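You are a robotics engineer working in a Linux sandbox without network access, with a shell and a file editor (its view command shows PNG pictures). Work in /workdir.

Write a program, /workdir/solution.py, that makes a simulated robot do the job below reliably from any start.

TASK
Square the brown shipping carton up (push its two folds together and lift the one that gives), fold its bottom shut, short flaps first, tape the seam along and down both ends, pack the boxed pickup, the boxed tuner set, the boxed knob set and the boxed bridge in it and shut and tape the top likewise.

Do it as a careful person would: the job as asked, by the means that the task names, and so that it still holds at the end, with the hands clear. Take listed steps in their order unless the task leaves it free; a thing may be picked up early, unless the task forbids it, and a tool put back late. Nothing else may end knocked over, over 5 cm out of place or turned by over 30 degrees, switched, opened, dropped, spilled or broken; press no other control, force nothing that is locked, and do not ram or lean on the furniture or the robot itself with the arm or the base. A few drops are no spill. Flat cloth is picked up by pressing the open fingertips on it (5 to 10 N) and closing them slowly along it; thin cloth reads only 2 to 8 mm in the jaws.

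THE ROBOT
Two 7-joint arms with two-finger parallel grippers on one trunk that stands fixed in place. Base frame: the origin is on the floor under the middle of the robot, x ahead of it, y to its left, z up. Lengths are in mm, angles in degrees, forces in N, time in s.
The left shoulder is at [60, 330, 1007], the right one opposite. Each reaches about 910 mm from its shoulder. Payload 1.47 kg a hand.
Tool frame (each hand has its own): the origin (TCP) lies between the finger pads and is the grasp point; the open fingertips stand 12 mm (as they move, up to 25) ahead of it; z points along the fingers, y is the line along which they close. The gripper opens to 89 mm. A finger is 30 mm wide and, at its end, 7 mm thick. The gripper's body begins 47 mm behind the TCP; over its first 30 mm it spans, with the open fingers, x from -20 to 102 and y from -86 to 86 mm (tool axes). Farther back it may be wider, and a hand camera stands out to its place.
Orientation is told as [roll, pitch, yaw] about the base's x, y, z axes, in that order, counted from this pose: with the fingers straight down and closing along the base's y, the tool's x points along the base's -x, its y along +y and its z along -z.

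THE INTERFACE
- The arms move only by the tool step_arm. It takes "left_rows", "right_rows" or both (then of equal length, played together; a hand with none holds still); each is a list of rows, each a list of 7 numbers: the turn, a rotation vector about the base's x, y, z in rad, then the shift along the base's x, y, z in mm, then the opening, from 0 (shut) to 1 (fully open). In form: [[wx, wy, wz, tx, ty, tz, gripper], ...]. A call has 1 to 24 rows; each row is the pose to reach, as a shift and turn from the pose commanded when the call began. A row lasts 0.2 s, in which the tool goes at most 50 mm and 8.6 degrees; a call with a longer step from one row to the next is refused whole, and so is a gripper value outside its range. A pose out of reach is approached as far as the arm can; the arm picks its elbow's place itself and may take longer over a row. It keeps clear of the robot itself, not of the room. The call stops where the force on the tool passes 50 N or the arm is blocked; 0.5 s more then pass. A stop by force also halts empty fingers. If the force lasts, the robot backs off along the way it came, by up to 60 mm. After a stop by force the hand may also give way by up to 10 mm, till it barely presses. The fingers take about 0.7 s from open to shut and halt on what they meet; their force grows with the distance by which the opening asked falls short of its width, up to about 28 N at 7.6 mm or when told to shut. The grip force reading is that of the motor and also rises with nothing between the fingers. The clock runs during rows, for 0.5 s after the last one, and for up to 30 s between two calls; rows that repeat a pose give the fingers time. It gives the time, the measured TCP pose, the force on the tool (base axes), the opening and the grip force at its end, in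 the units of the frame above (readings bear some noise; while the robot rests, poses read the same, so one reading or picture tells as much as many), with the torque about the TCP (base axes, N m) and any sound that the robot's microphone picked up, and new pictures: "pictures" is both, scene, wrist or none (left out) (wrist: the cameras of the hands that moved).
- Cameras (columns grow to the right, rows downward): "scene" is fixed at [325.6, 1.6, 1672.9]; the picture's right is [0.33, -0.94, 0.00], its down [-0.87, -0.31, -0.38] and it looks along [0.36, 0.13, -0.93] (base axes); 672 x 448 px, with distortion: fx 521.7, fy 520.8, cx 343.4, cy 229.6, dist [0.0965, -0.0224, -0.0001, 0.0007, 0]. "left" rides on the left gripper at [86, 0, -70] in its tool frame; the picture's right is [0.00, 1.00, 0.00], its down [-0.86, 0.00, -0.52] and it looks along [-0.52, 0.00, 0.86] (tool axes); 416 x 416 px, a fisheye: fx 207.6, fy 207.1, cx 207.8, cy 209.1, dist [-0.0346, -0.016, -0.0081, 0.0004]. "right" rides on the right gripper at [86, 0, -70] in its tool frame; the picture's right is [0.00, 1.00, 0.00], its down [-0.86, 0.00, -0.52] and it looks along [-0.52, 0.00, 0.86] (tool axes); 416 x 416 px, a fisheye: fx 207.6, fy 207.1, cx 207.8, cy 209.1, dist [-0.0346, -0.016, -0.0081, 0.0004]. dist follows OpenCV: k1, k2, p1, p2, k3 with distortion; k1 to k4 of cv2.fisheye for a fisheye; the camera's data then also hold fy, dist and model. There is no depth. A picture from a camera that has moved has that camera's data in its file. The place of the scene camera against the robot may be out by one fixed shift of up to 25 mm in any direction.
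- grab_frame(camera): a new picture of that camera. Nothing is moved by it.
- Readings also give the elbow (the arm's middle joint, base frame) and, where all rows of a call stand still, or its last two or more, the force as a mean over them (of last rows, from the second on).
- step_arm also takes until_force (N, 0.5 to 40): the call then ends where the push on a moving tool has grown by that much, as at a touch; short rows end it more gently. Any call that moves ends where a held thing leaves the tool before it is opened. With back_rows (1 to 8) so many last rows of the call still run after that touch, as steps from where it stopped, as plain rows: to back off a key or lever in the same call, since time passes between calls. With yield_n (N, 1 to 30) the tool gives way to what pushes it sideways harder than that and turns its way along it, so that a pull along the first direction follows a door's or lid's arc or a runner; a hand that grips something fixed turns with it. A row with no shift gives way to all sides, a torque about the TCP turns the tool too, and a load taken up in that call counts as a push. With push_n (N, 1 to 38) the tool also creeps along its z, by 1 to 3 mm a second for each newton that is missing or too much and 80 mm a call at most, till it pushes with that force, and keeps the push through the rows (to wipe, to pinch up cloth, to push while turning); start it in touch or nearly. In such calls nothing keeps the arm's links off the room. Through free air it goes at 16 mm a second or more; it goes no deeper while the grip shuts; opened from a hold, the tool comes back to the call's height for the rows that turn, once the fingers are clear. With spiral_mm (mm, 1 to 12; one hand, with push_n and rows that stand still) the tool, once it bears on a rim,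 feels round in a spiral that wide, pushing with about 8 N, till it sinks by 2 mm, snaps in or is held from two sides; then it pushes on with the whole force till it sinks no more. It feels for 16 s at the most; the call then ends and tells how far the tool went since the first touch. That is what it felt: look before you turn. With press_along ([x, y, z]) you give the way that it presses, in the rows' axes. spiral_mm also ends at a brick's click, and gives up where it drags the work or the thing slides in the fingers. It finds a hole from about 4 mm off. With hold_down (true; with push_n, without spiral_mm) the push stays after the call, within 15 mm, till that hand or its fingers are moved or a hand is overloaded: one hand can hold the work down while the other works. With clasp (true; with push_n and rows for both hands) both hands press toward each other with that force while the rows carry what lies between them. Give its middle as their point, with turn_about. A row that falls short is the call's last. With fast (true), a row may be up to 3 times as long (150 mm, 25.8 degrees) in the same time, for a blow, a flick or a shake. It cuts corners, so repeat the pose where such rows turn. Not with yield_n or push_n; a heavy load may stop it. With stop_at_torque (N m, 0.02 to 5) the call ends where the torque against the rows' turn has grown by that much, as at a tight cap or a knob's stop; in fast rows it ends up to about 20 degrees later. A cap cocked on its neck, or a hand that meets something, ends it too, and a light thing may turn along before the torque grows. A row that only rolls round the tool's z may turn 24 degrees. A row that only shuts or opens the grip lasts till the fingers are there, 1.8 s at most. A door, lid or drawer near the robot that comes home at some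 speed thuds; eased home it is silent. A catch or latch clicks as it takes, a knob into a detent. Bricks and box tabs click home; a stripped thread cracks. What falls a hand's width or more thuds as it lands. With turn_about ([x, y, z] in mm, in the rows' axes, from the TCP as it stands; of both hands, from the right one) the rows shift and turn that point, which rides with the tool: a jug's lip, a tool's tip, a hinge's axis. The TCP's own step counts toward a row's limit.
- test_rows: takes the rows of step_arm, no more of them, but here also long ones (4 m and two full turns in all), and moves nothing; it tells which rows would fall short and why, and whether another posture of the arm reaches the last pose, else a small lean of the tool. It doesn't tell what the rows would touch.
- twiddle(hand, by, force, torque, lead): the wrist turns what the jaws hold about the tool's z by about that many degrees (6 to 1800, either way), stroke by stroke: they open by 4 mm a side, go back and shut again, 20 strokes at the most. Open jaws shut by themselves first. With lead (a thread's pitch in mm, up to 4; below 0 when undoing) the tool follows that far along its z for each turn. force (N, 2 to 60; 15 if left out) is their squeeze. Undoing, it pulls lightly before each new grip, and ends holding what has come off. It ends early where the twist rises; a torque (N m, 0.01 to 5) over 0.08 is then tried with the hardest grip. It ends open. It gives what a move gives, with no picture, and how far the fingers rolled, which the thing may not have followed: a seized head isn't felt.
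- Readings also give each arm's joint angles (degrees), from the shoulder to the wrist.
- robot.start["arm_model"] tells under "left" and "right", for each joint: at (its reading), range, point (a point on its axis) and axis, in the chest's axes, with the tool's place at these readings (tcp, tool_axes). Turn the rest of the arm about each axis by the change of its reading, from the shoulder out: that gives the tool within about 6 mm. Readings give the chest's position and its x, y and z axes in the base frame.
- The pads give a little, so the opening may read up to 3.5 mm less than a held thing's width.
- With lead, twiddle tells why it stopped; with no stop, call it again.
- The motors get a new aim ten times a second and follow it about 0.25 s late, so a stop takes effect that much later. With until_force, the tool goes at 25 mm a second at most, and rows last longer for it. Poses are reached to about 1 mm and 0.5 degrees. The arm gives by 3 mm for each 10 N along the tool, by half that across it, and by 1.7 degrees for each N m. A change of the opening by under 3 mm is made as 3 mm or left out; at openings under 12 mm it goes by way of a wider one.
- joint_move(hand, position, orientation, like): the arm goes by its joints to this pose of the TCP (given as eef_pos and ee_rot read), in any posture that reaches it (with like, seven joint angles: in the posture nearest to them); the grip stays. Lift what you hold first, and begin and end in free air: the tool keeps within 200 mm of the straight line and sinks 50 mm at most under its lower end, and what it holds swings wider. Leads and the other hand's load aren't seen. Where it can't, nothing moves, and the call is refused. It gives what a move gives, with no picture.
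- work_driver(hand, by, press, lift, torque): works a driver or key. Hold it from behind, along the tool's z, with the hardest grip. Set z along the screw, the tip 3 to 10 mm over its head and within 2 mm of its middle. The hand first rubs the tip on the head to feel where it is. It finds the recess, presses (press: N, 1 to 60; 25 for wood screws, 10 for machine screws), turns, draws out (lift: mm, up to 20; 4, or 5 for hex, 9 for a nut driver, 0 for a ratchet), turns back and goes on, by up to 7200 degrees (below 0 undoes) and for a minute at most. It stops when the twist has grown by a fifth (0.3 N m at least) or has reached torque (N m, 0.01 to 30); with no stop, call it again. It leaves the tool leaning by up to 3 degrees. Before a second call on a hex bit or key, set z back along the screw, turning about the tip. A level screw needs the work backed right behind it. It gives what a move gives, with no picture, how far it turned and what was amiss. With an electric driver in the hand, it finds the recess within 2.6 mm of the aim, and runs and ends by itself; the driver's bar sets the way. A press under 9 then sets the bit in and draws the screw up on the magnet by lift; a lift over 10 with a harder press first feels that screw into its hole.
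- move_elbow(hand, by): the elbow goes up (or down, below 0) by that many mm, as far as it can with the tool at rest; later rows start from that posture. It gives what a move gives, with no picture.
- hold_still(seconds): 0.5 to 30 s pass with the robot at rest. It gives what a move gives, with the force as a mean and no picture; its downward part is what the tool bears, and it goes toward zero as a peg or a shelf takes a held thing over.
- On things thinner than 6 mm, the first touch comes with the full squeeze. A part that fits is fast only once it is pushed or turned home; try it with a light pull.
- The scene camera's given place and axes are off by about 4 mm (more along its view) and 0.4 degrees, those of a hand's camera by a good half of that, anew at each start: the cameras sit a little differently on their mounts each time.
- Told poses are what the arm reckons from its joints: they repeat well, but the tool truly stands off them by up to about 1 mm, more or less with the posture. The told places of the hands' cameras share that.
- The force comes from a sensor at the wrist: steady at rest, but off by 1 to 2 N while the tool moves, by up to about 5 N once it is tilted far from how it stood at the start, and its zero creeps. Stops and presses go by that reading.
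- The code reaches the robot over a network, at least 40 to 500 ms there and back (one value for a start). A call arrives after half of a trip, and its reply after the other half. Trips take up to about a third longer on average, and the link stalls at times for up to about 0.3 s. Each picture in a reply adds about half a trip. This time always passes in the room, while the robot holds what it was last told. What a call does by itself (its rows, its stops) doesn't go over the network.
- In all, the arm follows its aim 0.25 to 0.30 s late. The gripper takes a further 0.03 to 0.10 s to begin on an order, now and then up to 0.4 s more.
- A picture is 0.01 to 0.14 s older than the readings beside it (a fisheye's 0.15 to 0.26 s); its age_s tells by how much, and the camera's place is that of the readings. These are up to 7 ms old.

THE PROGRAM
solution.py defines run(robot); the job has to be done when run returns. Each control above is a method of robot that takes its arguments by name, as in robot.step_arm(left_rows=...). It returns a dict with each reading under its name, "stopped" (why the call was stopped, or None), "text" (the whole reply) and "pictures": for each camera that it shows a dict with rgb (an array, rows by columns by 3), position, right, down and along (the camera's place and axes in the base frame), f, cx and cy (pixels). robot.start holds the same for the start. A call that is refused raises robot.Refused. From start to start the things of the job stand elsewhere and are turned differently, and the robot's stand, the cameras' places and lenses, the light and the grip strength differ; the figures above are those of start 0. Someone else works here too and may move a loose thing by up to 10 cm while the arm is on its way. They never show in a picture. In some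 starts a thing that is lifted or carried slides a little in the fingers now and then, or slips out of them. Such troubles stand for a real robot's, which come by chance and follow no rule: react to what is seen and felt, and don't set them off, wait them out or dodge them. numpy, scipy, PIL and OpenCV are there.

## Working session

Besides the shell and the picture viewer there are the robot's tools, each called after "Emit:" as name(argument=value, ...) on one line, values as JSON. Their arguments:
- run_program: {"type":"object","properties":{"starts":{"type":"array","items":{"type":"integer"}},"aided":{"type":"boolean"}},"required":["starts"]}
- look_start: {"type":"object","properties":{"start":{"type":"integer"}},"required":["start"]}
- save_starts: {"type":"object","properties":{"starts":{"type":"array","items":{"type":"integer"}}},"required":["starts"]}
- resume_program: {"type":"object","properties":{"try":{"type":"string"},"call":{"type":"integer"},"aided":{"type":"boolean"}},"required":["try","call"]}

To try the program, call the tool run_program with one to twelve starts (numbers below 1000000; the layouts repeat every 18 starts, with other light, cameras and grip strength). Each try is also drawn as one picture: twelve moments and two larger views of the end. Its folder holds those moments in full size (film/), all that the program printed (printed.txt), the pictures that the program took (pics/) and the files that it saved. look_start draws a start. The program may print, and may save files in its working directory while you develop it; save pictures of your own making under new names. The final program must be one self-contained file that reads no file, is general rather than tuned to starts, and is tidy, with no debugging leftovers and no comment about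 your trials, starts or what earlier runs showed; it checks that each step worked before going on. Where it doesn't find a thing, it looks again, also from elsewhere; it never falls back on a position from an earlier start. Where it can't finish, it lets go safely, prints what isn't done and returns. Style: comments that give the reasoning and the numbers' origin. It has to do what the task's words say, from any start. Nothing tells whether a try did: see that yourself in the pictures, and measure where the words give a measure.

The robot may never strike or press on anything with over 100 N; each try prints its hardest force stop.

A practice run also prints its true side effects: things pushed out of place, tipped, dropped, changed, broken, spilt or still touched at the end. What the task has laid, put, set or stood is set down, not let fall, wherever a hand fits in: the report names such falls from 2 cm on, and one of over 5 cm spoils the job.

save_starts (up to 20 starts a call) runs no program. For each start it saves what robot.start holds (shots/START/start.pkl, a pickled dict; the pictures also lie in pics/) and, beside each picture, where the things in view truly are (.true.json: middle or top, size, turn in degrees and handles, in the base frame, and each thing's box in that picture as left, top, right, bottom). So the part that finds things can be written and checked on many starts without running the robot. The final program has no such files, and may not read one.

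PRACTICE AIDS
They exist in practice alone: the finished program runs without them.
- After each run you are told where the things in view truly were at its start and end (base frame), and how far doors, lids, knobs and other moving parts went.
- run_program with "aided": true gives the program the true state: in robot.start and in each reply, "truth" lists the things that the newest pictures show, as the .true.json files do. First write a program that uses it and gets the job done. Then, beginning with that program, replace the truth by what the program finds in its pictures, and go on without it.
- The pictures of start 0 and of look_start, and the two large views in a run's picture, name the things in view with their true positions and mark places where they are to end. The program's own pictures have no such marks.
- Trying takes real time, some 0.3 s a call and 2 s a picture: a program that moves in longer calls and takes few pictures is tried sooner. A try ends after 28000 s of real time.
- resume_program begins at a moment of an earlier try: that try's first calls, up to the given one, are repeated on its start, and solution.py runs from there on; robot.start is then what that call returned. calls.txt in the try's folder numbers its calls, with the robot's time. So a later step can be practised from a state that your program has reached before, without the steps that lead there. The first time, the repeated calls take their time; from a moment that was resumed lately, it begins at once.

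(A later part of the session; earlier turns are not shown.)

```bash
cd /workdir && cat src/p4_run.py
```

```text
# ------------------------------------------------------------------ the job

# Places (x, y of the left hand, lean ahead) from which the two cameras together see the whole bench.
VIEWPOINTS = (520, 200, 0), (600, 150, 25), (560, 420, 25), (430, 300, 0)


def viewpoint(x, y, lean):
    return lambda side: Pose(np.array([x, y * side, 1060.0]), turn(Y, -lean) @ leaning(side * Y), 1.0)


def end_view(carton, end, hand):
    """A pose from which a camera sees the tape on an end wall."""
    out = HANDS[hand] * carton.u
    if end > 0:
        return within_reach(hand, Pose(carton.at(125, 0, LID + 60) + 70 * out, leaning(out + carton.e), 1.0))
    return Pose(carton.at(-195, 0, LID + 65), turn(carton.u, -25) @ leaning(out + 0.1 * carton.e), 1.0)


class Job:
    """The steps in their order. Each is checked by sight, and tried again if it has not worked."""

    def __init__(self, robot):
        self.arms = Arms(robot)
        self.eyes = Eyes(robot, self.arms)
        self.gun = Gun(self.arms, self.eyes)
        self.bench, self.unseen = None, []
        self.flat = self.site = self.carton = None      # where the carton lies, where it is to stand, where it stands
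        self.flaps, self.views = OPEN, []               # the last look at the standing carton
        self.levels = {1: FLOOR, -1: FLOOR}             # the top of the stack at each end
        self.grasp = self.seat = None                   # where the box in work was taken, and where it was left
        self.strips = 0                                 # strips laid on this seam without trouble
        self.retrying = False                           # whether the step in work has been tried before

    def steps(self):
        """(what, how, check) of each step."""
        def shutting(end):
            return [('fold the short %s flaps' % end, self.fold_short, partial(self.creased, ('far', 'near'), 36)),
                    ('fold the long %s flaps' % end, self.fold_long, partial(self.creased, ('left', 'right'), 28)),
                    ('tape the %s' % end, self.tape, self.taped),
                    ('put the gun back', self.restore_gun, self.gun_at_home)]

        return [('square the carton up', self.square, self.stands), *shutting('bottom'),
                ('turn the carton over', self.turn_over, self.upright),
                *(('pack the ' + name, partial(self.pack, name), partial(self.packed, name)) for name in BOXES),
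                *shutting('top')]

    def achieve(self, what, how, check):
        def attempt(action):
            try:
                return action()
            except Trouble as trouble:
                print('Trying to %s: %s.' % (what, trouble))
                self.let_go()
                self.survey()
                return False

        for tries in range(8):
            self.retrying = tries > 0
            attempt(how)
            if attempt(check):
                return
        raise Trouble('eight tries to %s failed' % what)

    def let_go(self):
        """Set down whatever is held, and take both hands up."""
        arms = self.arms
        for _ in range(3):
            try:
                if arms.clasping:
                    arms.clasping = False
                    lowest = min(hand_outline(pose)[:, 2].min() for pose in arms.aim.values())
                    arms.move(mm=5, until=5, **{h: shifted(pose, min(0, TABLE + 3 - lowest) * Z) for h, pose in arms.aim.items()})
                    apart = 25 * unit((arms.aim['left'].p - arms.aim['right'].p) * (1, 1, 0))
                    arms.move(mm=6, **{h: shifted(arms.aim[h], side * apart) for h, side in HANDS.items()})
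                if arms.holding['right'] == 'gun':
                    self.gun.put_back() if self.gun.seat else self.gun.release()
                for hand in HANDS:
                    if arms.holding[hand]:
                        return_box(arms, hand, self.grasp)
                arms.move(mm=8, **{h: shifted(pose, -25 * pose.R[:, 2]) for h, pose in arms.aim.items() if pose.p[2] < 1000})
                self.rise()
                return
            except Trouble as trouble:
                print('Letting go: %s.' % trouble)

    # Looking

    def rise(self):
        height = (self.carton.c[2] if self.carton else ON_FLAPS) + LONG_RISE + LONG_FLAP + 40
        self.arms.move(**{h: over(h, pose, height) for h, pose in self.arms.aim.items() if pose.p[2] < height - 1})

    def travel(self, pose):
        """Both hands go up over the flaps, and on to `pose(side)`."""
        self.rise()
        try:
            self.arms.move(**{h: self.arms.swing(h, pose(side)) for h, side in HANDS.items()})
        except FellShort:       # a joint is at its limit, and only another posture gets there
            for hand, side in HANDS.items():
                self.arms.joint_move(hand, pose(side))
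            self.arms.both(pose)
        for hand in HANDS:
            self.arms.elbow_up(hand)

    def wake(self):
        first = viewpoint(*VIEWPOINTS[0])
        for hand, side in HANDS.items():
            self.arms.joint_move(hand, first(side))
        self.arms.both(first)
        for hand in HANDS:
            self.eyes.calibrate(hand)
        self.survey()
        self.need(*self.unseen)
        self.gun.home = self.bench.gun

    def survey(self):
        """Find all that lies on the bench, from one viewpoint after another as long as something is missing."""
        views = []
        standing = [self.carton.corners(HALF_LONG, HALF_WIDE, LONG_RISE + LONG_FLAP)] if self.carton else []
        self.unseen = ['gun', *(self.bench.boxes if self.bench else BOXES), *(() if self.carton else ['carton'])]
        for point in VIEWPOINTS:
            self.travel(viewpoint(*point))
            views += self.eyes.views(standing)
            self.bench = self.bench or find_bench(views)
            if self.bench:
                # Glare in one view spoils its blend with the others, so the newest two are also tried alone.
                # A doubtful match counts only once all the views are in.
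                for some, least in ((views[-2:], 0.65), (views, 0.6 if point is VIEWPOINTS[-1] else 0.65)):
                    self.unseen = [name for name in self.unseen if not self.spot(name, some, self.bench.area, least)]
                self.unseen += self.bench.mistaken(self.unseen)
            if not self.unseen:
                return

    def spot(self, name, views, area, least=0.65):
        """Look for a thing in an area, and note and tell where it is seen. `least` is the score asked of a box."""
        bench = self.bench
        if name == 'carton':
            seen = find_flat(views, area, self.flat)
            self.flat = seen or self.flat
        elif name == 'gun':
            seen = find_gun(views, area, bench.gun)
            bench.gun = seen or bench.gun
        else:
            seen = find_box(views, area, name, bench.gun, bench.boxes[name], bool(self.grasp), least)
            bench.boxes[name] = seen or bench.boxes[name]
        return seen

    def need(self, *names):
        missing = [name for name in names if name in self.unseen]
        if missing:
            raise Trouble('not to be seen: ' + ', '.join(missing))

    def approach(self, name, last, radius, **stops):
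        """Go down to a thing, looking at each stop, since someone may move it. Tells just where it is."""
        for poses in zip(*stops.values()):
            self.arms.move(**dict(zip(stops, poses)))
            # From close up the hand's shade dulls the edges, but a match counts only at the thing's last place.
            seen = self.spot(name, [self.eyes.view(hand) for hand in stops], around(last, radius), 0.5)
            if not seen or seen.off(last) > 12:
                raise Trouble('the %s is no longer where it was' % name)
        return seen

    def look(self, *states):
        """Look at the standing carton from both sides, or else from above; its flaps may be in these states."""
        last = self.carton
        for pose in (lambda side: Pose(last.at(0, 100 * side, 215), leaning(side * last.u, 25), 1.0),
                     viewpoint(*VIEWPOINTS[0])):
            self.travel(pose)
            if self.see(self.eyes.views(), *states):
                return
        raise Trouble('the carton is not to be seen as it should stand')

    def see(self, views, *states):
        found = find_carton(views, self.carton, states)
        if found:
            (self.carton, self.flaps), self.views = found, views
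        return bool(found)

    def bends(self, names):
        return [flap_angle(self.views, self.carton, self.flaps, name) for name in names]

    # The carton

    def square(self):
        arms, self.site = self.arms, None
        for _ in range(5):
            self.need('carton')
            mirror = 1 if self.flat.e[0] > 0 else -1
            flat = Place(*self.flat.c, wrap(self.flat.yaw, 180))
            site = self.bench.taping_place(ON_FLAPS)
            goal = self.bench.squaring_place(flat, mirror, site)
            stop = on_top if goal.off(flat) > 1 else beside_fold
            seen = self.approach('carton', self.flat, 300, **{h: [on_top(flat, side, 85)] for h, side in HANDS.items()})
            flat = Place(*seen.c, wrap(seen.yaw, 180))
            arms.both(lambda side: [stop(flat, side, 85), stop(flat, side, 22)])
            if stop is beside_fold:
                self.site = site
                square_up(arms, flat, mirror, site)
                return
            slide_flat(arms, flat, goal)
            self.survey()
        raise Trouble('it does not slide to where the fingers have room')

    def stands(self):
        if not self.site:
            return False
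        self.carton = self.site
        try:
            self.look(OPEN)
        except Trouble:
            self.carton = None
            raise
        return True

    def fold_short(self):
        if self.carton.c[2] < ON_FLAPS - 1:
            self.shift(self.bench.taping_place(UPRIGHT, self.carton))
        self.look(OPEN, HALF_FOLDED)
        # Over a stack, a flap can go past flat only until its edge comes down on the box.
        deepest = {end: min(125, 94 + math.degrees(math.asin(min(1, (CEILING - level) / SHORT_FLAP))))
                   for end, level in self.levels.items()}
        fold_short_flaps(self.arms, self.carton, deepest)

    def fold_long(self):
        self.strips = 0
        fold_long_flaps(self.arms, self.carton, self.bends(('left', 'right')) if self.retrying else (0, 0))

    def creased(self, names, least):
        self.look(OPEN, HALF_FOLDED, FOLDED)
        return min(self.bends(names)) > least

    def turn_over(self):
        self.look(SHUT)
        turn_over(self.arms, self.carton, self.site)
        self.carton = self.site.raised(UPRIGHT)

    def upright(self):
        if self.carton.c[2] > UPRIGHT + 1:
            return False
        self.look(OPEN)
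        return True

    def shift(self, goal):
        if goal is not self.carton:
            self.look(OPEN)
            slide_carton(self.arms, self.carton, goal)
            self.carton = goal
            self.look(OPEN)

    # The tape

    def ready_gun(self):
        """A gun that has fallen is first laid as the hand needs it."""
        for _ in range(3):
            self.need('gun')
            if self.bench.gun_is_ready(self.carton):
                return
            arms, way = self.arms, self.bench.way_to_gun(self.carton)
            if not way:
                break
            grasp, goal = way
            self.rise()
            self.park('left')
            arms.move(right=arms.swing('right', over('right', grasp, max(CARRY_HEIGHT, arms.aim['right'].p[2]))))
            arms.elbow_up('right')
            arms.move(mm=25, right=[shifted(grasp, -k * grasp.R[:, 2]) for k in (90, 50)])
            self.gun.relay(grasp, self.bench.gun, goal)
            self.survey()
        raise Trouble('the gun lies where the hand cannot take it')

    def fetch_gun(self):
        arms, place = self.arms, self.bench.gun
        above = Pose(place.at(30, 0, 150), leaning(place.e), 0.55)
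        arms.move(right=[Pose(above.p + 100 * Z, leaning(place.e - place.u), 0.55), above])
        arms.elbow_up('right')
        place = self.approach('gun', place, 240, right=[above, shifted(gun_grasp(place), 65 * Z)])
        arms.move(right=shifted(gun_grasp(place), 50 * Z))
        self.gun.take(place)

    def return_gun(self):
        self.gun.put_back()
        if not self.spot('gun', [self.eyes.view('right')], around(self.gun.home, 240)):
            raise Trouble('the gun is not where it was laid')

    def gun_at_home(self):
        gun, home = self.bench.gun, self.gun.home
        return 'gun' not in self.unseen and max(norm(gun.at(*corner) - home.at(*corner)) for corner in ((-100, 0), (100, 80))) < 30

    def restore_gun(self):
        if not self.gun_at_home():
            self.ready_gun()
            self.fetch_gun()
            self.return_gun()

    def tape(self):
        self.ready_gun()
        self.look(FOLDED, SHUT)
        hold_shut(self.arms, self.carton)
        if not self.see(self.eyes.views(), SHUT):
            raise Trouble('the flaps are not shut under the hand')
        self.fetch_gun()
        self.gun.tape(self.carton)
        self.strips += 1
        self.return_gun()

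    def taped(self):
        self.look(FOLDED, SHUT)
        carton = self.carton
        if self.flaps is not SHUT or not tape_shows(self.views, carton.at(-100, 0, LID), carton.at(100, 0, LID), carton.u):
            return False
        hands = min((dict(zip((1, -1), order)) for order in itertools.permutations(HANDS)),
                    key=lambda hands: sum(strain(hand, end_view(carton, end, hand)) for end, hand in hands.items()))
        self.arms.move(**{hand: self.arms.swing(hand, end_view(carton, end, hand)) for end, hand in hands.items()})
        ends = [tape_shows([self.eyes.view(hand)], *(carton.at(end * HALF_LONG, 0, LID - down) for down in (6, 38)), carton.u)
                for end, hand in hands.items()]
        # In the walls' shade the tape can be too faint to see. Two strips laid by feel will do then.
        return all(ends) or self.strips > 1

    # The boxes

    def park(self, hand):
        """A hand makes room for the other, and keeps the carton in view."""
        side = HANDS[hand]
        pose = Pose(self.carton.at(-60, 230 * side, 230), leaning(side * self.carton.u, 20), 1.0)
        if norm(pose.p - self.arms.aim[hand].p) > 30:
            self.arms.move(**{hand: self.arms.swing(hand, pose)})

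    def fetch(self, name):
        """Grasp a box and lift it, after making room for the hand if need be. Tells which hand has it."""
        arms, bench = self.arms, self.bench
        for _ in range(10):
            self.need(name)
            box, way = bench.boxes[name], bench.way_to(name, self.carton)
            if not way:
                goal = bench.packing_place(name, self.carton)
                if not goal:
                    break
                self.shift(goal)
                continue
            hand, pose, pulled = way
            self.park(OTHER[hand])
            arms.move(**{hand: arms.swing(hand, over(hand, pose))})
            seen = self.approach(name, box, 130, **{hand: [over(hand, pose, TABLE + 150), shifted(pose, 33 * Z)]})
            pose = moved_with(pose, box, seen)
            arms.move(**{hand: shifted(pose, 28 * Z)})
            if not pulled:
                self.grasp = pose
                grasp_box(arms, hand, seen, pose)
                return hand
            slide_box(arms, hand, pose, pulled)
            if not self.spot(name, [self.eyes.view(hand)], around(seen, 290)):
                self.survey()
        raise Trouble('no hand gets at it')

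    def stow(self, hand, box):
        """Set a held box on its own stack or, if something is in the way there, wherever the flaps will shut over it."""
        arms, own = self.arms, BOXES[box.name][1]
        for end, lenient in ((own, False), (own, True), (-own, True)):
            level = self.levels[end]
            arms.move(**{hand: arms.swing(hand, over(hand, stack_pose(self.carton, box.size, end, level, 14)))})
            held = arms.pose(hand)
            load = held.p + np.array(list(itertools.product((-HAND_BACK, 45), (-28, 28), (8, 50)))) @ held.R.T
            if not self.see(self.eyes.views([load]), OPEN):
                raise Trouble('the carton is not to be seen')
            level = set_box(arms, hand, box, self.carton, end, level, CEILING - 4 - level - box.size[2] if lenient else 14)
            if level:
                return end, level
        raise Trouble('something in the carton is in its way')

    def pack(self, name):
        hand = self.fetch(name)
        try:
            self.seat = (hand, *self.stow(hand, self.bench.boxes[name]))
        except Dropped as drop:
            self.survey()
            if name in self.unseen and self.carton.gap(drop.where[None], HALF_LONG, HALF_WIDE) < 30:
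                self.seat = hand, BOXES[name][1], self.levels[BOXES[name][1]]
            raise

    def packed(self, name):
        """The box shows where it was set, or it was last over the carton and is nowhere on the bench."""
        if not self.seat:
            return False
        (hand, end, level), box, self.seat = self.seat, self.bench.boxes[name], None
        views = self.eyes.views()
        self.see(views, OPEN)
        pose = stack_pose(self.carton, box.size, end, level, 2)
        x, y, _ = pose.p + (box.size[0] / 2 - HAND_BACK) * pose.R[:, 0]
        guesses = (box.at_place(Place(x, y, level + box.size[2] / 2, bearing(pose.R[:, 0]) + half)) for half in (0, 180))
        if best_of((fit_box([views[hand == 'right']], guess, 15, 15) for guess in guesses), 0.62):
            self.levels[end] = level + box.size[2]
        else:
            self.survey()
            if name not in self.unseen:
                return False
        self.grasp = None
        del self.bench.boxes[name]
        return True


def run(robot):
    job = Job(robot)
    to_do = job.steps()
    try:
        job.wake()
        while to_do:
            job.achieve(*to_do[0])
            del to_do[0]
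    except Trouble as trouble:
        print('Stopped: %s. Not done: %s.' % (trouble, '; '.join(step[0] for step in to_do)))
    job.let_go()
```

```bash
cd /workdir && cat src/p1b_find.py
```

```text
# ------------------------------------------------------------------ finding things

REACHED = (180, -560), (1000, 480)      # corners of the area that the arms reach, with a margin
MAT_DEEP, MAT_WIDE = 225.0, 325.0       # half sizes
FLAPS = {'far': X, 'near': -X, 'left': Y, 'right': -Y}      # the way out through each flap's wall
# How far the upper flaps stand bent in: at first, with the short ones creased, with all creased, and taped.
OPEN, HALF_FOLDED, FOLDED, SHUT = (dict(zip(FLAPS, (short, short, long, long)))
                                   for short, long in ((0, 0), (60, 0), (88, 48), (90, 90)))
TAPE_HALF = 24.0


def around(place, radius):
    return place.c[:2] - radius, place.c[:2] + radius


def best_of(fits, least):
    """The thing of the best (thing, score), or None if that score is under `least`."""
    thing, score = max(fits, key=lambda found: found[1], default=(None, 0))
    return thing if score > least else None


def mat_colour(view):
    """The grey mat shows a camera's colour cast: it is the coolest of the large areas before the robot."""
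    colours = Plan([view], ((380, -250), (780, 200)), TABLE).colours.reshape(-1, 3)
    colours = colours[np.isfinite(colours[:, 0])]
    return np.median(colours[np.abs(colours[:, 1] - np.percentile(colours[:, 1], 20)) < 0.1], axis=0)


def find_mat(views):
    plan = Plan(views, REACHED, TABLE)
    return best_of(plan.match_block(ramp(-plan.warm, -0.28, -0.12), 2 * MAT_DEEP, 2 * MAT_WIDE, [0]), 0.15)


def find_leaflet(views, mat):
    """The middle of the line where the white leaflet stands behind the mat."""
    plans = [Plan([view], (mat.at(100, -400)[:2], mat.at(390, 450)[:2]), TABLE) for view in views]
    # Glare is white too, but not from every side.
    white = np.fmin.reduce([ramp(plan.bright - plan.warm, 0.15, 0.4) for plan in plans]) - 0.5
    return best_of(plans[0].match(lambda e, u: [(white, (np.abs(u) < 200) & (np.abs(e - 12 * s) < 12), s) for s in (1, -1)],
                                  205, range(-20, 21, 2)), 0.5)


def flat_strokes():
    """The upper layer of the flat carton, its short panel towards +u: outline and slots.

    The long panel lies level, 12 mm up; the short one slopes down from it to 7.
    """
    def at(e, u):
        return e, u, float(np.interp(u, [30, FLAT_WIDE], [12, 7]))

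    edges = [(at(-50, u), at(50, u)) for u in (-FLAT_WIDE, FLAT_WIDE)]
    for s in (1, -1):
        for reach, near, far in ((FLAT_DEEP, -176, 27), (FLAT_DEEP - 2, 32, 176)):
            corners = [at(s * 51, near), at(s * reach, near), at(s * reach, far), at(s * 51, far)]
            edges += zip(corners, corners[1:])
    return np.vstack([line(*edge) for edge in edges])


def find_flat(views, area, last=None):
    """The flat carton, with u towards its short upper panel."""
    plan = Plan(views, area, TABLE + 10)
    blocks = plan.match_block(ramp(plan.warm, 0.12, 0.28), 2 * FLAT_DEEP, 2 * FLAT_WIDE, range(-90, 90, 4), 2)
    guesses = [Place(*rough.c[:2], TABLE, wrap(rough.yaw + half)) for rough, _ in blocks for half in (0, 180)]
    return best_of((fit_place(views, flat_strokes(), guess, 12, 4) for guess in guesses + [last] if guess), 0.36)


def flap_panel(name, angle, up=1):
    """A flap of the standing carton, bent in by `angle`; `up` is -1 for those underneath."""
    out = FLAPS[name]
    hinge, rise, long, half = ((SHORT_HINGE, SHORT_RISE, SHORT_FLAP, 72) if out[0]
                               else (LONG_HINGE, LONG_RISE, LONG_FLAP, 102))
    along = half * np.cross(Z, out)
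    return hinge * out + up * rise * Z - along, 2 * along, long * (up * cos(angle) * Z - sin(angle) * out)


def carton_panels(carton, angles):
    """Walls and flaps of the standing carton, with the upper flaps at these angles."""
    walls = faces(2 * np.array([HALF_LONG, HALF_WIDE, HALF_HIGH + 1]))[:4]
    under = [flap_panel(name, 0, -1) for name in FLAPS if carton.c[2] > UPRIGHT + 1]
    return walls + under + [flap_panel(name, angle) for name, angle in angles.items()]


def find_carton(views, last, states):
    """(place, state) of the standing carton, its flaps being about as in one of these states.

    Shifted along a wall, half of the edges still match. So it is not only sought
    near its last place but also, more coarsely, as far as someone may have moved it.
    """
    fits = []
    for state in states:
        panels = carton_panels(last, state)
        rough, _ = fit_place(views, borders(panels, 45), last, 110, 16, panels, step=9)
        for guess in (last, rough) if rough.off(last) > 10 else (last,):
            place, score = fit_place(views, borders(panels), guess, 16, 6, panels)
            fits.append(((place, state), score))
    return best_of(fits, 0.28)


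def flap_angle(views, carton, angles, name):
    """How far a flap is bent in: where every view shows its free edges, and board within them."""
    others = placed(carton_panels(carton, {k: a for k, a in angles.items() if k != name}), carton.c, carton.R)
    tried = np.arange(-16, 100, 2)
    panels = placed([flap_panel(name, angle) for angle in tried], carton.c, carton.R)
    edges = np.array([np.vstack([line(c + up, c + up + along, 12), line(c + 0.3 * up, c + up, 10),
                                 line(c + along + 0.3 * up, c + along + up, 10)]) for c, along, up in panels])
    face = np.array([np.vstack([line(c + k * up, c + k * up + along, 12) for k in (0.6, 0.85)]) for c, along, up in panels])
    scores = 1.0
    for view in views:
        bright, warm, _ = np.moveaxis(view.colour(face[:, :, 1]), -1, 0)
        scores *= np.where(view.sees(edges, others), view.contrast(edges, 1.5), 0.3).mean(axis=1)
        scores *= np.where(view.sees(face, others), ramp(warm, 0.1, 0.25) * ramp(bright, -1.5, -1.2), 1).mean(axis=1)
    # Edges behind the carton can line up by chance, so a surprise has to be clearly better.
    return int(tried[np.argmax(np.nan_to_num(scores) ** (1 / len(views)) + 0.06 * (np.abs(tried - angles[name]) < 15))])


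def tape_shows(views, start, end, across):
    """Whether both edges of a strip of tape run all the way from `start` to `end`, within 10 mm."""
    edges = np.array([[line(start, end, 16) + (off + s * TAPE_HALF) * across for s in (1, -1)] for off in range(-10, 11)])
    # Glare or a finger may spoil one view or one edge, but hardly all at the same place.
    contrasts = np.nan_to_num([view.contrast(edges, 1.5) for view in views])
    return contrasts[:, contrasts.mean(axis=(0, 2, 3)).argmax()].max(axis=(0, 1)).min() > 0.25


def gun_strokes():
    """The lying gun (u is the roll's side): rim of the roll, ring round its red hub, roller and handle."""
    return np.vstack([roll_strokes(16) + HUB * (1, -1, -1), circle(ROLLER * (1, -1, 0) + 27 * Z, ROLLER_RADIUS, 6),
                      *(line((HANDLE_END + 6, u, 8), (18, u, 8), 10) for u in (-HANDLE_HALF, HANDLE_HALF))])


def roll_strokes(count):
    return np.vstack([circle(np.zeros(3), radius, count) for radius in (36, 38, ROLL_RADIUS - 0.5)])


def find_gun(views, area, last=None):
    plan = Plan(views, area, TABLE + 48)
    red = ramp(-plan.green, 0.08, 0.2)

    def terms(e, u):
        hub = np.hypot(e - ROLL[0], u + ROLL[1])
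        handle = np.maximum(np.abs(e + 47) - 65, np.abs(u) - HANDLE_HALF)
        return [(red, (hub < 35) | (handle < 0), 1), (red, (np.abs(hub - 46) < 7) | (np.abs(handle - 12) < 6), -1)]

    guesses = [rough.raised(TABLE + GUN_HALF) for rough, _ in plan.match(terms, 150, range(-180, 180, 5))]
    return best_of((fit_place(views, gun_strokes(), guess, 9, 6, step=3) for guess in guesses + [last] if guess), 0.58)


def box_strokes(size, printed):
    """A box's edges and, on its printed top, the white stripe and the round logo."""
    long, wide, high = size
    strokes = [borders(faces(size)[:4], 12)]
    if printed:
        strokes += [line((-long / 2, wide / 4, high / 2), (long / 2, wide / 4, high / 2), 12),
                    circle((0.32 * wide - long / 2, -wide / 8, high / 2), wide / 4, 10)]
    return np.vstack(strokes)


def inks(colours):
    """How far colours (against the mat's) are those of the blue, the red and the green box, from 0 to 1."""
    _, warm, green = np.moveaxis(colours, -1, 0)
    return {'pickup': ramp(-warm, 0.2, 0.4), 'tuner set': ramp(-green, 0.08, 0.2),
            'knob set': ramp(green - 0.3 * np.abs(warm), 0.06, 0.16)}


def ink(colours, name):
    """1 where colours are those of this box, -1 where they are another's."""
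    bright, warm, _ = np.moveaxis(colours, -1, 0)
    black = ramp(-bright, 0, 0.3) * ramp(-warm, -0.3, -0.1)        # shadows are dark too, but warm
    shown = inks(colours)
    own, others = shown.pop(name, black), np.max([*shown.values()], axis=0)
    return own * (1 - others) - others


def dyed(views, box):
    """How clearly a box's ink shows on any of its faces, since glare may wash one out. The black box shows none."""
    shares = np.linspace(0.25, 0.75, 5)
    points = np.array([[corner + i * a + j * b for i in shares for j in shares]
                       for corner, a, b in placed(faces(box.size), box.c, box.R)])
    shown = {name: np.nan_to_num(part).mean(axis=-1).max()
             for name, part in inks(np.array([view.colour(points) for view in views])).items()}
    return ramp(shown[box.name], 0, 0.5) if box.name in shown else 1 - ramp(max(shown.values()), 0.5, 1)


def marked(views, box):
    """How clearly the stripe and the logo stand out from a box's top. A plain top tells half as much."""
    long, wide, high = box.size
    along = np.linspace(-1, 1, 8)
    parts = ([box.at((0.125 + 0.275 * e) * long, u * wide, high / 2) for e in along for u in (-0.3, -0.15, 0, 0.15)],
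             [box.at(0.42 * e * long, u * wide, high / 2) for e in along for u in (0.33, 0.42)],
             box.c + circle((0.32 * wide - long / 2, -wide / 8, high / 2), wide / 6, 4).reshape(-1, 3) @ box.R.T)
    ground, stripe, logo = (np.ma.masked_invalid([view.colour(np.array(part)) for view in views]).mean(axis=1) for part in parts)
    clearness = (np.minimum(stripe, logo) - ground)[:, 0] / 0.4 if box.printed else ink(ground, box.name) / 2
    return np.clip(clearness.filled(0).max(), 0, 1)


def fit_box(views, rough, far, turned):
    """(box, score) near a rough guess. Edges alone would not tell one box from another, or from a shadow."""
    place, score = fit_place(views, box_strokes(rough.size, rough.printed), rough, far, turned, faces(rough.size), 2.5)
    box = rough.at_place(place)
    return box, 0.7 * score + 0.2 * dyed(views, box) + 0.1 * marked(views, box)


def find_box(views, area, name, gun, last, tumbled, least):
    """A box that lies with its printed top up or, if it may have tumbled, on any long face."""
    long, wide, high = BOXES[name][0]

    def terms(e, u):
        top = (np.abs(e) < long / 2) & (np.abs(u) < wide / 2)
        logo = np.hypot(e - 0.32 * wide + long / 2, u + wide / 8) < wide / 4
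        return [(light, top & (u > wide / 4), 0.3), (light, logo, 0.3),
                (ink(plan.colours, name) - 0.6 * light, top & (u < wide / 4) & ~logo, 1)]

    plan = Plan(views, area, TABLE + high)
    light = np.tanh((plan.bright - ndimage.gaussian_filter(np.nan_to_num(plan.bright), 5)) / 0.25)
    guesses = [Box(name, (long, wide, high), True, place.raised(TABLE + high / 2))
               for place, _ in plan.match(terms, 57, range(-180, 180, 12), 5)]
    for size in ((long, wide, high), (long, high, wide)) if tumbled else ():
        plan = Plan(views, area, TABLE + size[2])
        guesses += [Box(name, size, False, place.raised(TABLE + size[2] / 2))
                    for place, _ in plan.match_block(ink(plan.colours, name), *size[:2], range(0, 180, 12), 3)]
    # The gun's red handle and round hub look much like a box's print.
    taken = [*gun_outline(gun), gun.at(ROLL[0], -ROLL[1])] if gun else []
    guesses = [guess for guess in guesses if all(norm(guess.c - point) > 33 for point in taken)]
    return best_of((fit_box(views, guess, 10, 12) for guess in guesses + [last] if guess), least)


def hand_strokes():
    """The open fingers' outline and the double rim of the gripper's body, in the tool frame."""
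    edges = []
    for s in (1, -1):
        edges += [line((-12.9, s * 44.4, -20), (-12.9, s * 44.4, 6), 7), line((-10, s * 44.4, 10.1), (10, s * 44.4, 10.1), 7),
                  line((14, s * 46, 12.3), (14, s * 50, 12.3)), line((14, s * 53.2, 7), (14, s * 54.5, -12), 7)]
        edges += [line((33, 0, z), (33, s * 30, z - 0.7), 15) for z in (-50.1, -51.5)]
    return np.vstack(edges)


class Eyes:
    """The two hand cameras. They come much closer to the work than the scene camera does."""

    def __init__(self, robot, arms):
        self.robot, self.arms = robot, arms
        self.mount = dict.fromkeys(HANDS, np.zeros(3))      # a camera's true place against its told one, in the tool frame
        self.cast = dict.fromkeys(HANDS, 0.0)

    def picture(self, hand):
        reply = self.robot.grab_frame(camera=hand)
        self.arms.now = {**self.arms.now, **reply}
        return reply['pictures'][hand]

    def view(self, hand, hide=(), picture=None):
        picture = picture or self.picture(hand)
        own = self.arms.pose(hand)
        hidden = [*hand_parts(own), hand_outline(self.arms.pose(OTHER[hand])), *hide]
        return View(picture, hidden, own.R @ self.mount[hand], self.cast[hand])

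    def views(self, hide=()):
        return [self.view(hand, hide) for hand in HANDS]

    def calibrate(self, hand):
        """Each camera sits a few mm off its told place; where its own open fingers appear shows by how much."""
        picture = self.picture(hand)
        pose = self.arms.pose(hand)
        seen, score = fit([View(picture)], hand_strokes(), pose, (9, 9, 9, 0, 0, 0), step=1.5)
        if score < 0.5:
            raise Trouble('the %s camera does not show its fingers' % hand)
        self.mount[hand], self.cast[hand] = (pose.p - seen.p) @ pose.R, 0.0
        self.cast[hand] = mat_colour(self.view(hand, picture=picture))

    def gun_seat(self, last):
        """The gun's pose in the right tool frame, from its roll just under the camera, or None.

        It slides along its handle and swings about the pads far more easily than it shifts
        across them, and the picture hardly tells a swing from that shift; so the shift is sought last.
        """
        picture = self.picture('right')
        hand = self.arms.pose('right')
        views = [View(picture, hand_parts(hand), hand.R @ self.mount['right'])]
        seat = (hand.p + hand.R @ last.p, hand.R @ last.R)
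        rough = best_of((fit(views, roll_strokes(24) + HUB, (seat[0] + slid * seat[1][:, 0], seat[1]), (9, 2, 0, 0, 14, 0), step=2)
                         for slid in (0, -15, 15, 30, 45, 60)), 0.42)
        if not rough:
            return None
        hub, _ = fit(views, roll_strokes(24), (rough.p + rough.R @ HUB, rough.R), (1, 1, 1, 0, 1, 0), step=1)
        return Pose((hub.p - hub.R @ HUB - hand.p) @ hand.R, hand.R.T @ hub.R)
```

```bash
cd /workdir && cat src/p9_dev.py; cat ev.py; cat tmp/t83.py; sed -n 1,194p src/p1a_fit.py
```

```text
# ---- dev only: logs against the truth
import json, sys, time as _time
CN = 'brown shipping carton'
_T = {}
def _log(*a): open('dev.txt', 'a').write(' '.join(map(str, a)) + '\n')
def _who():
    f = sys._getframe(2); names = []
    while f:
        if isinstance(f.f_locals.get('self'), Job) and f.f_code.co_name not in ('attempt', 'achieve', '<genexpr>', '<listcomp>', '<setcomp>'): names.append(f.f_code.co_name)
        f = f.f_back
    return '.'.join(names[::-1])
def _picture(self, hand):
    o = self.robot.grab_frame(camera=hand); self.arms.now = {**self.arms.now, **o}; c = o['pictures'][hand]
    tr = o.get('truth') or []
    if isinstance(tr, dict): tr = tr.get('things', [])
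    for t in tr: _T[t['name']] = t
    open('views.jsonl', 'a').write(json.dumps(dict(tag=_who(), cam=hand, position=list(map(float, c['position'])), truth=tr,
        now={k: v for k, v in self.arms.now.items() if k.startswith(('left_', 'right_', 'time'))})) + '\n')
    _T['time'] = self.arms.now['time']
    return c
Eyes.picture = _picture
def _err(a, b, period=360):
    d = (a.c - b.c) @ b.R; return '%+.1f %+.1f %+.1f' % (d[0], d[1], wrap(a.yaw - b.yaw, period))
def _angles():
    return ' '.join(f"{n[22:].replace(' flap','').replace('bottom','B').replace('top','T').replace(' wall','W').replace(' ','')}={t['now']:.0f}"
                    for n, t in sorted(_T.items()) if n.startswith(CN) and 'now' in t and abs(t['now']) >= 1.5 and 'back wall' not in n and 'right wall' not in n)
def _true(kind, r, a):
    T = _T
    if kind == 'find_flat':
        t = T[CN + ' back wall']; v = -unit(t['axis']); c = np.array(t['centre']) + 75 * np.cross(Z, v); t = Place(c[0], c[1], 740, bearing(v))
    if kind == 'find_gun':
        t = T['red tape gun']; t = Place(*(np.array(t['centre']) + turn(Z, t['yaw']) @ (-42, -17, 0))[:2], 769, t['yaw'])
    if kind == 'find_box':
        t = T['boxed ' + a[2]]; t = Place(*t['centre'], t['yaw'])
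    if kind == 'find_carton':
        q = T[CN]; yaw = wrap(q['yaw'], 180); P = Place(0, 0, 0, yaw); ins = np.array(T[CN + ' inside']['top']); rc = np.array(q['centre'])
        c = rc + 76.5 * np.sign((ins - rc) @ P.u) * P.u; t = Place(c[0], c[1], rc[2], yaw)
        return (f"err {_err(r[0], t)}" if r else f'true {t}') + f" z{rc[2]:.0f} tilt{q['tilt']} {_angles()}"
    return f'err {_err(r, t)}' if r else f'true {t}'
_best = best_of; _scores = []
def best_of(fits, least):
    fits = list(fits); _scores[:] = sorted((round(float(s), 2) for _, s in fits), reverse=True)[:3]
    if sys._getframe(1).f_code.co_name == 'packed':
        b = max(fits, key=lambda f: f[1])[0]; t = _T.get('boxed ' + b.name)
        _log('   packed', b.name, _scores, t and (_err(b, Place(*t['centre'], t['yaw']), 180), t['centre'][2], t['tilt']))
    return _best(fits, least)
def _wrap(kind):
    f = globals()[kind]
    def g(*a, **k):
        t0 = _time.process_time(); r = f(*a, **k)
        try: tr = _true(kind, r, a)
        except Exception as e: tr = ''
        shown = (r[0], list(r[1].values())[::2]) if kind == 'find_carton' and r else r
        _log(f"{_T.get('time', 0):.0f} {_who()} {kind[5:] if kind[:4] == 'find' else kind}", a[2] if kind == 'find_box' else a[3] if kind == 'flap_angle' else '', shown, _scores if kind[:4] == 'find' else '', tr, 't%.1f' % (_time.process_time() - t0))
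        return r
    globals()[kind] = g
for _k in ('find_flat', 'find_gun', 'find_box', 'find_carton', 'flap_angle', 'tape_shows'): _wrap(_k)
_seat = Eyes.gun_seat
def _gun_seat(self, last):
    s = _seat(self, last); tr = ''
    if 'red tape gun' in _T:
        t = _T['red tape gun']; p, R = self.arms.pose('right')[:2]
        C = R.T @ (np.array(t['centre']) - p); H = R.T @ (np.array(t['handles'][0]) - p)
        d = math.degrees(math.atan2((C - H)[2], (C - H)[0])); Rg = turn(Y, -d); pg = C - Rg @ (42, C[1], 0)
        tr = f'true {pg.round(1)} {d:.1f} y{C[1]:.1f} roller err ' + (str((s.p + s.R @ ROLLER - pg - Rg @ ROLLER).round(1)) if s else '')
    _log(f"{_T['time']:.0f}   seat", s and s.p.round(1), _scores[:1], tr)
    return s
Eyes.gun_seat = _gun_seat
_send = Arms._send
def _logged(self, rows, until):
    try:
        return _send(self, rows, until)
    finally:
        f = sys._getframe(1)
        while f.f_code.co_name in ('move', 'both', 'grip', 'through', '_restore', '<lambda>', 'press'): f = f.f_back
        o = self.now; j = lambda v, n=0: ' '.join(f'{x:.{n}f}' for x in v)
        s = f"{o['time']:.1f} {f.f_code.co_name}:{f.f_lineno}"
        for h in rows[0]: s += f" |{h[0]} {j(o[h + '_eef_pos'])} F {j(o[h + '_ft_force'], 1)} w{o[h + '_grip_width']:.0f}/{o[h + '_grip_force']:.0f} q {j(o[h + '_joint angles'])}"
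        open('moves.txt', 'a').write(s + ' ' + str(o.get('heard') or '') + ' ' + (o['stopped'] or '')[:75] + '\n')
Arms._send = _logged
_print = print
def print(*a): _print('[%.0f]' % _T.get('time', 0), *a); _log('!!!', *a)
_achieve = Job.achieve
def _ach(self, what, how, check):
    _log('==', what, self.arms.now['time'])
    _achieve(self, what, how, check)
Job.achieve = _ach
"""dev harness for the eyes"""
import sys, glob, re, time, types, pickle, os, numpy as np, cv2
from scipy.spatial.transform import Rotation as Rot
import views as VW
from PIL import Image
from montage import montage
S=types.ModuleType('S')
exec(compile(''.join(open(f).read() for f in ['src/p0_head.py','src/p1a_fit.py']+[f for f in ['src/p1b_find.py','src/p2_plan.py','src/p3_steps.py'] if os.path.exists(f)]),'S','exec'),S.__dict__)
CN='brown shipping carton'; D=np.diag([-1.,1,-1])
RUNS=sorted(os.path.dirname(f) for f in glob.glob('/workdir/runs/*/views.jsonl'))
_c={}
def views(run):
    if run not in _c: _c[run]=VW.views(run)
    return _c[run]
def pose(v,h):
    n=v['now']; return S.Pose(np.array(n[h+'_eef_pos']),Rot.from_euler('xyz',n[h+'_ee_rot'],degrees=True).as_matrix()@D,n[h+'_grip_width']/89)
MOUNT={}; CAST={}
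def tool(v):
    """tool pose from the told camera"""
    p=VW.pic(v); a=np.radians(31.2); MR=np.array([(0,1,0),(-np.cos(a),0,-np.sin(a)),(-np.sin(a),0,np.cos(a))]).T
    R=np.column_stack([p[k] for k in ('right','down','along')])@MR.T
    return S.Pose(p['position']-R@(86,0,-70),R,v['now'][v['cam']+'_grip_width']/89)
def mount(v):
    k=v['run'],v['cam']
    if k not in MOUNT:
        v0=[x for x in views('/workdir/runs/'+v['run']) if x['cam']==v['cam'] and x['tag'] in ('flat','_ach.wake','wake')][0]; P=tool(v0)
        f,sc=S.fit([S.View(VW.pic(v0))],S.hand_strokes(),P,(9,9,9,0,0,0),step=1.5); MOUNT[k]=(P.p-f.p)@P.R
    return MOUNT[k]
def cast(v):
    k=v['run'],v['cam']
    if k not in CAST:
        v0=[x for x in views('/workdir/runs/'+v['run']) if x['cam']==v['cam'] and x['tag'] in ('flat','_ach.wake','wake')][0]
        CAST[k]=S.mat_colour(view(v0,raw=True)) if hasattr(S,'mat_colour') else 0.
    return CAST[k]
def view(v,raw=False,hide=()):
    p=VW.pic(v); h=v['cam']; o='left' if h=='right' else 'right'; P=tool(v)
    w=S.View(p,S.hand_parts(P)+[S.hand_outline(pose(v,o))]+list(hide),P.R@mount(v),0. if raw else cast(v)); w.rgb=p['rgb']; return w
def groups(run,pat):
    """consecutive wrist views with the same tag and time -> (tag, [v], truth)"""
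    G=[]; T={}
    for v in views(run):
        T={**T,**v['T']}
        if v['cam']=='scene': continue
        if G and G[-1][0]==v['tag'] and G[-1][1][0]['now']['time']==v['now']['time'] and G[-1][1][-1]['cam']!=v['cam']: G[-1][1].append(v); G[-1][2]=T
        else: G.append([v['tag'],[v],T])
    return [g for g in G if re.fullmatch(pat,g[0])]
def draw(w,*sets,scale=2,mask=False):
    im=w.rgb.copy()
    if mask: im[w.hidden]=im[w.hidden]//2+np.uint8((60,0,60))
    im=cv2.resize(im,None,fx=scale,fy=scale,interpolation=cv2.INTER_CUBIC)
    for st,col in zip(sets,((0,255,0),(0,255,255),(255,0,255))):
        for p in ((w.pixels(st.reshape(-1,3))+.5)*scale-.5): cv2.circle(im,(int(round(p[0])),int(round(p[1]))),1,col,-1)
    return Image.fromarray(im)
def true_flat(T):
    t=T[CN+' back wall']; v=-S.unit(t['axis']); c=np.array(t['centre'])+75*np.cross(S.Z,v); return S.Place(c[0],c[1],740,S.bearing(v))
def true_gun(T):
    t=T['red tape gun']; return S.Place(*(np.array(t['centre'])+S.turn(S.Z,t['yaw'])@(-42,-17,0))[:2],769,t['yaw'])
def true_box(T,n): t=T['boxed '+n]; return S.Place(*t['centre'],t['yaw'])
def true_carton(T):
    r=T[CN]; yaw=S.wrap(r['yaw'],180); P=S.Place(0,0,0,yaw); ins=np.array(T[CN+' inside']['top']); rc=np.array(r['centre'])
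    W=[np.array(T[CN+' '+n+' wall']['centre']) for n in ('left','right','back') if CN+' '+n+' wall' in T]
    c=rc+76.5*np.sign((ins-rc)@P.u)*P.u
    b=T.get(CN+' back wall')
    if b and 150<np.linalg.norm(np.array(b['centre'])-rc)<156: c=(rc+b['centre'])/2
    return S.Place(c[0],c[1],866 if rc[2]>830 else S.UPRIGHT,yaw)
def err(a,b,period=360):
    d=(a.c-b.c)@b.R; return np.array([d[0],d[1],S.wrap(a.yaw-b.yaw,period)])
def name(run): return os.path.basename(run).replace('_start','/')
def show(c):
    c=np.nan_to_num(c,nan=-2); b,wa,gr=c.transpose(2,0,1); G=b+2*gr/3; Rr=b-gr/3+wa/2; B=b-gr/3-wa/2
    return Image.fromarray(np.uint8(np.clip(np.exp(np.dstack([Rr,G,B]))*110-10,0,255)))
def patch(w,p,z,half=(50,70),px=0.8):
    U,E=np.meshgrid(np.arange(half[0],-half[0],-px),np.arange(half[1],-half[1],-px))
    return w.colour(p.c+np.dstack([E,U,0*E+z])@p.R.T)
def true_seat(v,T):
    t=T['red tape gun']; p,R=tool(v)[:2]
    C=R.T@(np.array(t['centre'])-p); H=R.T@(np.array(t['handles'][0])-p)
    d=np.degrees(np.arctan2((C-H)[2],(C-H)[0])); Rg=S.turn(S.Y,-d); return S.Pose(C-Rg@(42,C[1],0),Rg),d
def true_flaps(T,place):
    end='bottom' if place.c[2]>830 else 'top'; F={}
    for n in ('left','right','front','back'):
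        t=T.get(f'{CN} {n} {end} flap')
        if t:
            d=(np.array(t['pivot'])-place.c)@place.R
            F[('far' if d[0]>0 else 'near') if abs(d[0])>abs(d[1]) else ('left' if d[1]>0 else 'right')]=t['now']
    return {k:F.get(k,np.nan) for k in S.FLAPS}
def true_Box(T,n): return S.Box(n,S.BOXES[n][0],True,true_box(T,n))
class FakeArms:
    def __init__(s,v): s.v=v; s.now={}
    def pose(s,h): return tool(s.v) if h==s.v['cam'] else pose(s.v,h)
def eyes(v):
    e=S.Eyes(None,FakeArms(v)); e.picture=lambda h: VW.pic(v); e.mount[v['cam']]=mount(v); e.cast[v['cam']]=cast(v); return e
from un import *
for rn in sys.argv[1:]:
    r=Run(rn); print(rn); calls=[l.split() for l in open(r.d+'/calls.txt')]
    grabs=[c for c in calls if c[-1]=='grab_frame']; ids=list(r.F)[-len(grabs):]
    last=S.Pose(2*S.Z,np.eye(3))
    for n,c in zip(ids,grabs):
        if 'right' not in os.path.basename(r.F[n]): continue
        p=cam.load(r.F[n]); P=tl(p,22/89)
        if abs(P.R[2,2])>0.3: 
            last=S.Pose(2*S.Z,np.eye(3)); continue
        class A:
            now={}
            def pose(s,h): return P
        e=S.Eyes(None,A()); e.picture=lambda h:p; e.mount['right']=r.m['right']
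        s=e.gun_seat(last); last=s or last
        print('  call',c[0],c[1],'pic',n,P.p.round(),s and (s.p.round(1),round(float(np.degrees(S.rotation_vector(s.R))[1]),1),(s.p+s.R@S.ROLLER-S.ROLLER).round(1)))


# ------------------------------------------------------------------ pictures

class View:
    """A picture from a hand's fisheye camera.

    `hidden` holds groups of points; what lies behind any group reads NaN.
    """

    def __init__(self, picture, hidden=(), shift=0.0, cast=0.0):
        self.at = np.array(picture['position'], float) + shift
        self.R = np.column_stack([picture[axis] for axis in ('right', 'down', 'along')])
        self.focal = np.array([picture['f'], picture['fy']])
        self.middle = np.array([picture['cx'], picture['cy']])
        self.dist = [*picture['dist'][::-1], 1.0]
        # Brightness, warmth and greenness. As logarithms, light and shade change only the first.
        red, green, blue = np.log(np.asarray(picture['rgb'], np.float32) + 10).transpose(2, 0, 1)
        self.colours = np.dstack([(red + green + blue) / 3, red - blue, green - (red + blue) / 2]) - np.float32(cast)
        self.layers = {}
        free = cv2.circle(np.zeros(red.shape, np.uint8), tuple(map(int, self.middle)), len(red) // 2, 1, -1)
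        for points in hidden:
            cv2.fillConvexPoly(free, cv2.convexHull(self.pixels(points).astype(np.int32)), 0)
        self.hidden = cv2.erode(free, np.ones((5, 5), np.uint8)) == 0

    def pixels(self, points):
        local = (points - self.at) @ self.R
        off_axis = np.hypot(local[..., 0], local[..., 1]) + 1e-9
        angle = np.minimum(np.arctan2(off_axis, local[..., 2]), 1.45)     # the lens's formula turns back beyond
        return local[..., :2] * (angle * np.polyval(self.dist, angle ** 2) / off_axis)[..., None] * self.focal + self.middle

    def read(self, pixels, blur=0.7):
        if blur not in self.layers:
            self.layers[blur] = cv2.GaussianBlur(self.colours, (0, 0), blur)
            self.layers[blur][self.hidden] = np.nan
        table = np.ascontiguousarray(pixels, np.float32).reshape(len(pixels), -1, 2)
        colours = cv2.remap(self.layers[blur], table, None, cv2.INTER_LINEAR, borderValue=(np.nan,) * 3)
        return colours.reshape(*pixels.shape[:-1], 3)

    def colour(self, points):
        return self.read(self.pixels(points))

    def contrast(self, strokes, step):
        """How clear an edge lies under each stroke (three points in a line), from 0 to 1.

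        The picture is blurred to about `step` mm. Differences are averaged along a
        stroke with their sign, so that an edge counts and clutter cancels.
        """
        size = step * self.focal[0] / norm(strokes.reshape(-1, 3).mean(axis=0) - self.at)
        blur = 3.0 if size > 5 else 1.5 if size > 2.2 else 0.7
        pixels = self.pixels(strokes)
        along = pixels[..., 2:, :] - pixels[..., :1, :]
        across = along[..., ::-1] * (1, -1) * (blur + 0.6) / (np.linalg.norm(along, axis=-1, keepdims=True) + 1e-6)
        change = (self.read(pixels + across, blur) - self.read(pixels - across, blur)).mean(axis=-2)
        strength = np.linalg.norm(change * (1, 1.5, 2.5), axis=-1)
        return strength / (strength + 0.3)

    def sees(self, strokes, panels=()):
        """Which strokes are in the picture and not behind a panel (a corner and two sides)."""
        shape, strokes = strokes.shape[:-2], strokes.reshape(-1, 3, 3)
        points = strokes[:, 1]
        seen = np.isfinite(self.colour(strokes)).all(axis=(1, 2))
        for corner, a, b in panels:
            start, way = (np.linalg.solve(np.column_stack([a, b, unit(np.cross(a, b))]), v.T)
                          for v in ((points - corner), (self.at - points)))
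            share = -start[2] / (way[2] + 1e-9)
            hit = start[:2] + share * way[:2]
            seen &= ~((np.abs(start[2]) > 2.5) & (share > 0) & (share < 1) & (np.abs(hit - 0.5) < 0.49).all(axis=0))
        return seen.reshape(shape)


def hand_parts(pose):
    """Points on the parts of a hand that its own camera sees."""
    w = pose.grip * JAWS / 2
    blocks = [((-30, -56, -100), (30, 56, -48))]
    for side in (1, -1):
        blocks += [((-15, side * w, -20), (15, side * (w + 11), tip_length(pose.grip))),
                   ((-10, side * w, -60), (10, side * (38 + w), -22))]
    return [pose.p + np.array(list(itertools.product(*np.linspace(*block, 5).T))) @ pose.R.T for block in blocks]


def line(a, b, length=18):
    """Strokes along a straight edge."""
    count = max(1, round(norm(np.subtract(b, a)) / length))
    return np.linspace(a, b, 6 * count + 1)[1::2].reshape(count, 3, 3)


def circle(middle, radius, count=16):
    """Strokes round a circle in the x-y plane."""
    angles = np.linspace(0, 2 * math.pi, 3 * count, endpoint=False)
    return (middle + radius * np.column_stack([np.cos(angles), np.sin(angles), 0 * angles])).reshape(count, 3, 3)


def borders(panels, length=18):
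    return np.vstack([line(*ends, length) for corner, a, b in panels
                      for ends in ((corner, corner + a), (corner, corner + b),
                                   (corner + a, corner + a + b), (corner + b, corner + a + b))])


def faces(size):
    """The panels of a block round the origin."""
    sides = np.diag(np.array(size, float))
    return [(-sides.sum(axis=0) / 2 + far * sides[k], sides[k - 1], sides[k - 2]) for k in range(3) for far in (0, 1)]


def placed(panels, origin, R):
    return [(origin + R @ corner, R @ a, R @ b) for corner, a, b in panels]


def carried(strokes, frame, changes):
    """Strokes given in a frame (origin, axes), for each of several shifts and turns in its own axes."""
    turns = frame[1] @ Rotation.from_rotvec(np.radians(changes[:, 3:6])).as_matrix()
    moved = (strokes.reshape(-1, 3) @ turns.transpose(0, 2, 1)).reshape(-1, *strokes.shape)
    return moved + (frame[0] + changes[:, :3] @ frame[1].T)[:, None, None]


def fit(views, strokes, frame, reach, panels=(), step=4.0):
    """The frame near `frame` in which the model's strokes lie best on edges, and how well (0 to 1).

    `reach` bounds the three shifts and the three turns. All of it is searched in
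    steps of `step` mm; then the steps are halved round the best few, down to 0.3 mm.
    """
    origin, R = frame[:2]
    seen = [(view, strokes[view.sees(origin + strokes @ R.T, placed(panels, origin, R))]) for view in views]
    seen = [(view, own) for view, own in seen if len(own)]
    count = sum(len(own) for _, own in seen)
    if count < 6:
        return Pose(origin, R), 0.0
    arm = np.sqrt((strokes ** 2).sum(axis=2).mean())
    steps = step * np.repeat([1, math.degrees(1 / arm)], 3) * (np.array(reach) > 0)
    changes = np.array(list(itertools.product(*(s * np.arange(-round(r / s), round(r / s) + 1) if r else [0]
                                                for r, s in zip(reach, steps)))), float)
    neighbours = np.array(list(itertools.product(*((-1, 0, 1) if r else (0,) for r in reach))))
    while True:
        # A stroke that moves out of sight counts as much as one on no edge at all.
        scores = np.concatenate([sum(np.nan_to_num(view.contrast(carried(own, frame, part), step), nan=0.15).sum(axis=1)
                                     for view, own in seen) / count
                                 for part in np.array_split(changes, len(changes) // 1000 + 1)])
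        best = changes[np.argsort(-scores)[:16 if step > 2 else 4]]
        if step < 0.45:
            turned = Rotation.from_rotvec(np.radians(best[0, 3:])).as_matrix()
            return Pose(origin + R @ best[0, :3], R @ turned), float(scores.max())
        step, steps = step / 2, steps / 2
        changes = np.unique((best[:, None] + neighbours * steps).reshape(-1, 6).round(6), axis=0)


def fit_place(views, strokes, place, far, turned, panels=(), step=4.0):
    """As `fit`, for a thing that stands on the table."""
    pose, score = fit(views, strokes, (place.c, place.R), (far, far, 0, 0, 0, turned), panels, step)
    return Place(*pose.p, place.yaw + wrap(bearing(pose.R[:, 0]) - place.yaw)), score


def ramp(values, low, high):
    return np.clip((values - low) / (high - low), 0, 1)


class Plan:
    """What views show of an area (its corners) on the level z, as if seen from straight above."""
    CELL = 3.0

    def __init__(self, views, area, z):
        self.points = self.grid(*area) + z * Z
        colours = np.array([view.colour(self.points) for view in views])
        # Where views overlap, the one that sees the plane most finely counts most.
        weights = np.array([((view.at[2] - z) / np.linalg.norm(self.points - view.at, axis=2) ** 3) ** 2
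                            for view in views])[..., None] * np.isfinite(colours)
        self.colours = np.nansum(colours * weights, axis=0) / np.where(weights.any(axis=0), weights.sum(axis=0), np.nan)
        self.bright, self.warm, self.green = np.moveaxis(self.colours, -1, 0)

    def grid(self, low, high):
        xs, ys = (np.arange(a, b + 1, self.CELL) for a, b in zip(low, high))
        return np.stack(np.broadcast_arrays(xs[:, None], ys, 0), axis=2)

    def match(self, terms, radius, yaws, count=1):
        """The best few (place, score) for a shape.

        `terms(e, u)` lists (layer, region, weight): the layer's mean over that region
        of the shape counts so much. What no view shows counts as 0.
        """
        scores, half = [], self.CELL * math.ceil(radius / self.CELL)
        for yaw in yaws:
            e, u, _ = np.moveaxis(self.grid((-half, -half), (half, half)) @ turn(Z, yaw), -1, 0)
            scores.append(sum(cv2.filter2D(np.float32(np.nan_to_num(layer)), -1, np.float32(weight * region / region.sum()),
                                           borderType=cv2.BORDER_CONSTANT) for layer, region, weight in terms(e, u)))
        best, turned = np.max(scores, axis=0), np.argmax(scores, axis=0)
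        peaks = sorted(zip(*np.nonzero(best == ndimage.maximum_filter(best, 7))), key=lambda cell: -best[cell])
        return [(Place(*self.points[cell], yaws[turned[cell]]), float(best[cell])) for cell in peaks[:count]]

    def match_block(self, layer, long, wide, yaws, count=1):
        """As `match`, for a rectangle at whose outline a layer steps from 1 down to 0."""
        def terms(e, u):
            out = np.maximum(np.abs(e) - long / 2, np.abs(u) - wide / 2)
            return [(layer - 0.5, np.abs(out + 8 * s) < 8, s) for s in (1, -1)]
        return self.match(terms, math.hypot(long, wide) / 2 + 24, yaws, count)
```

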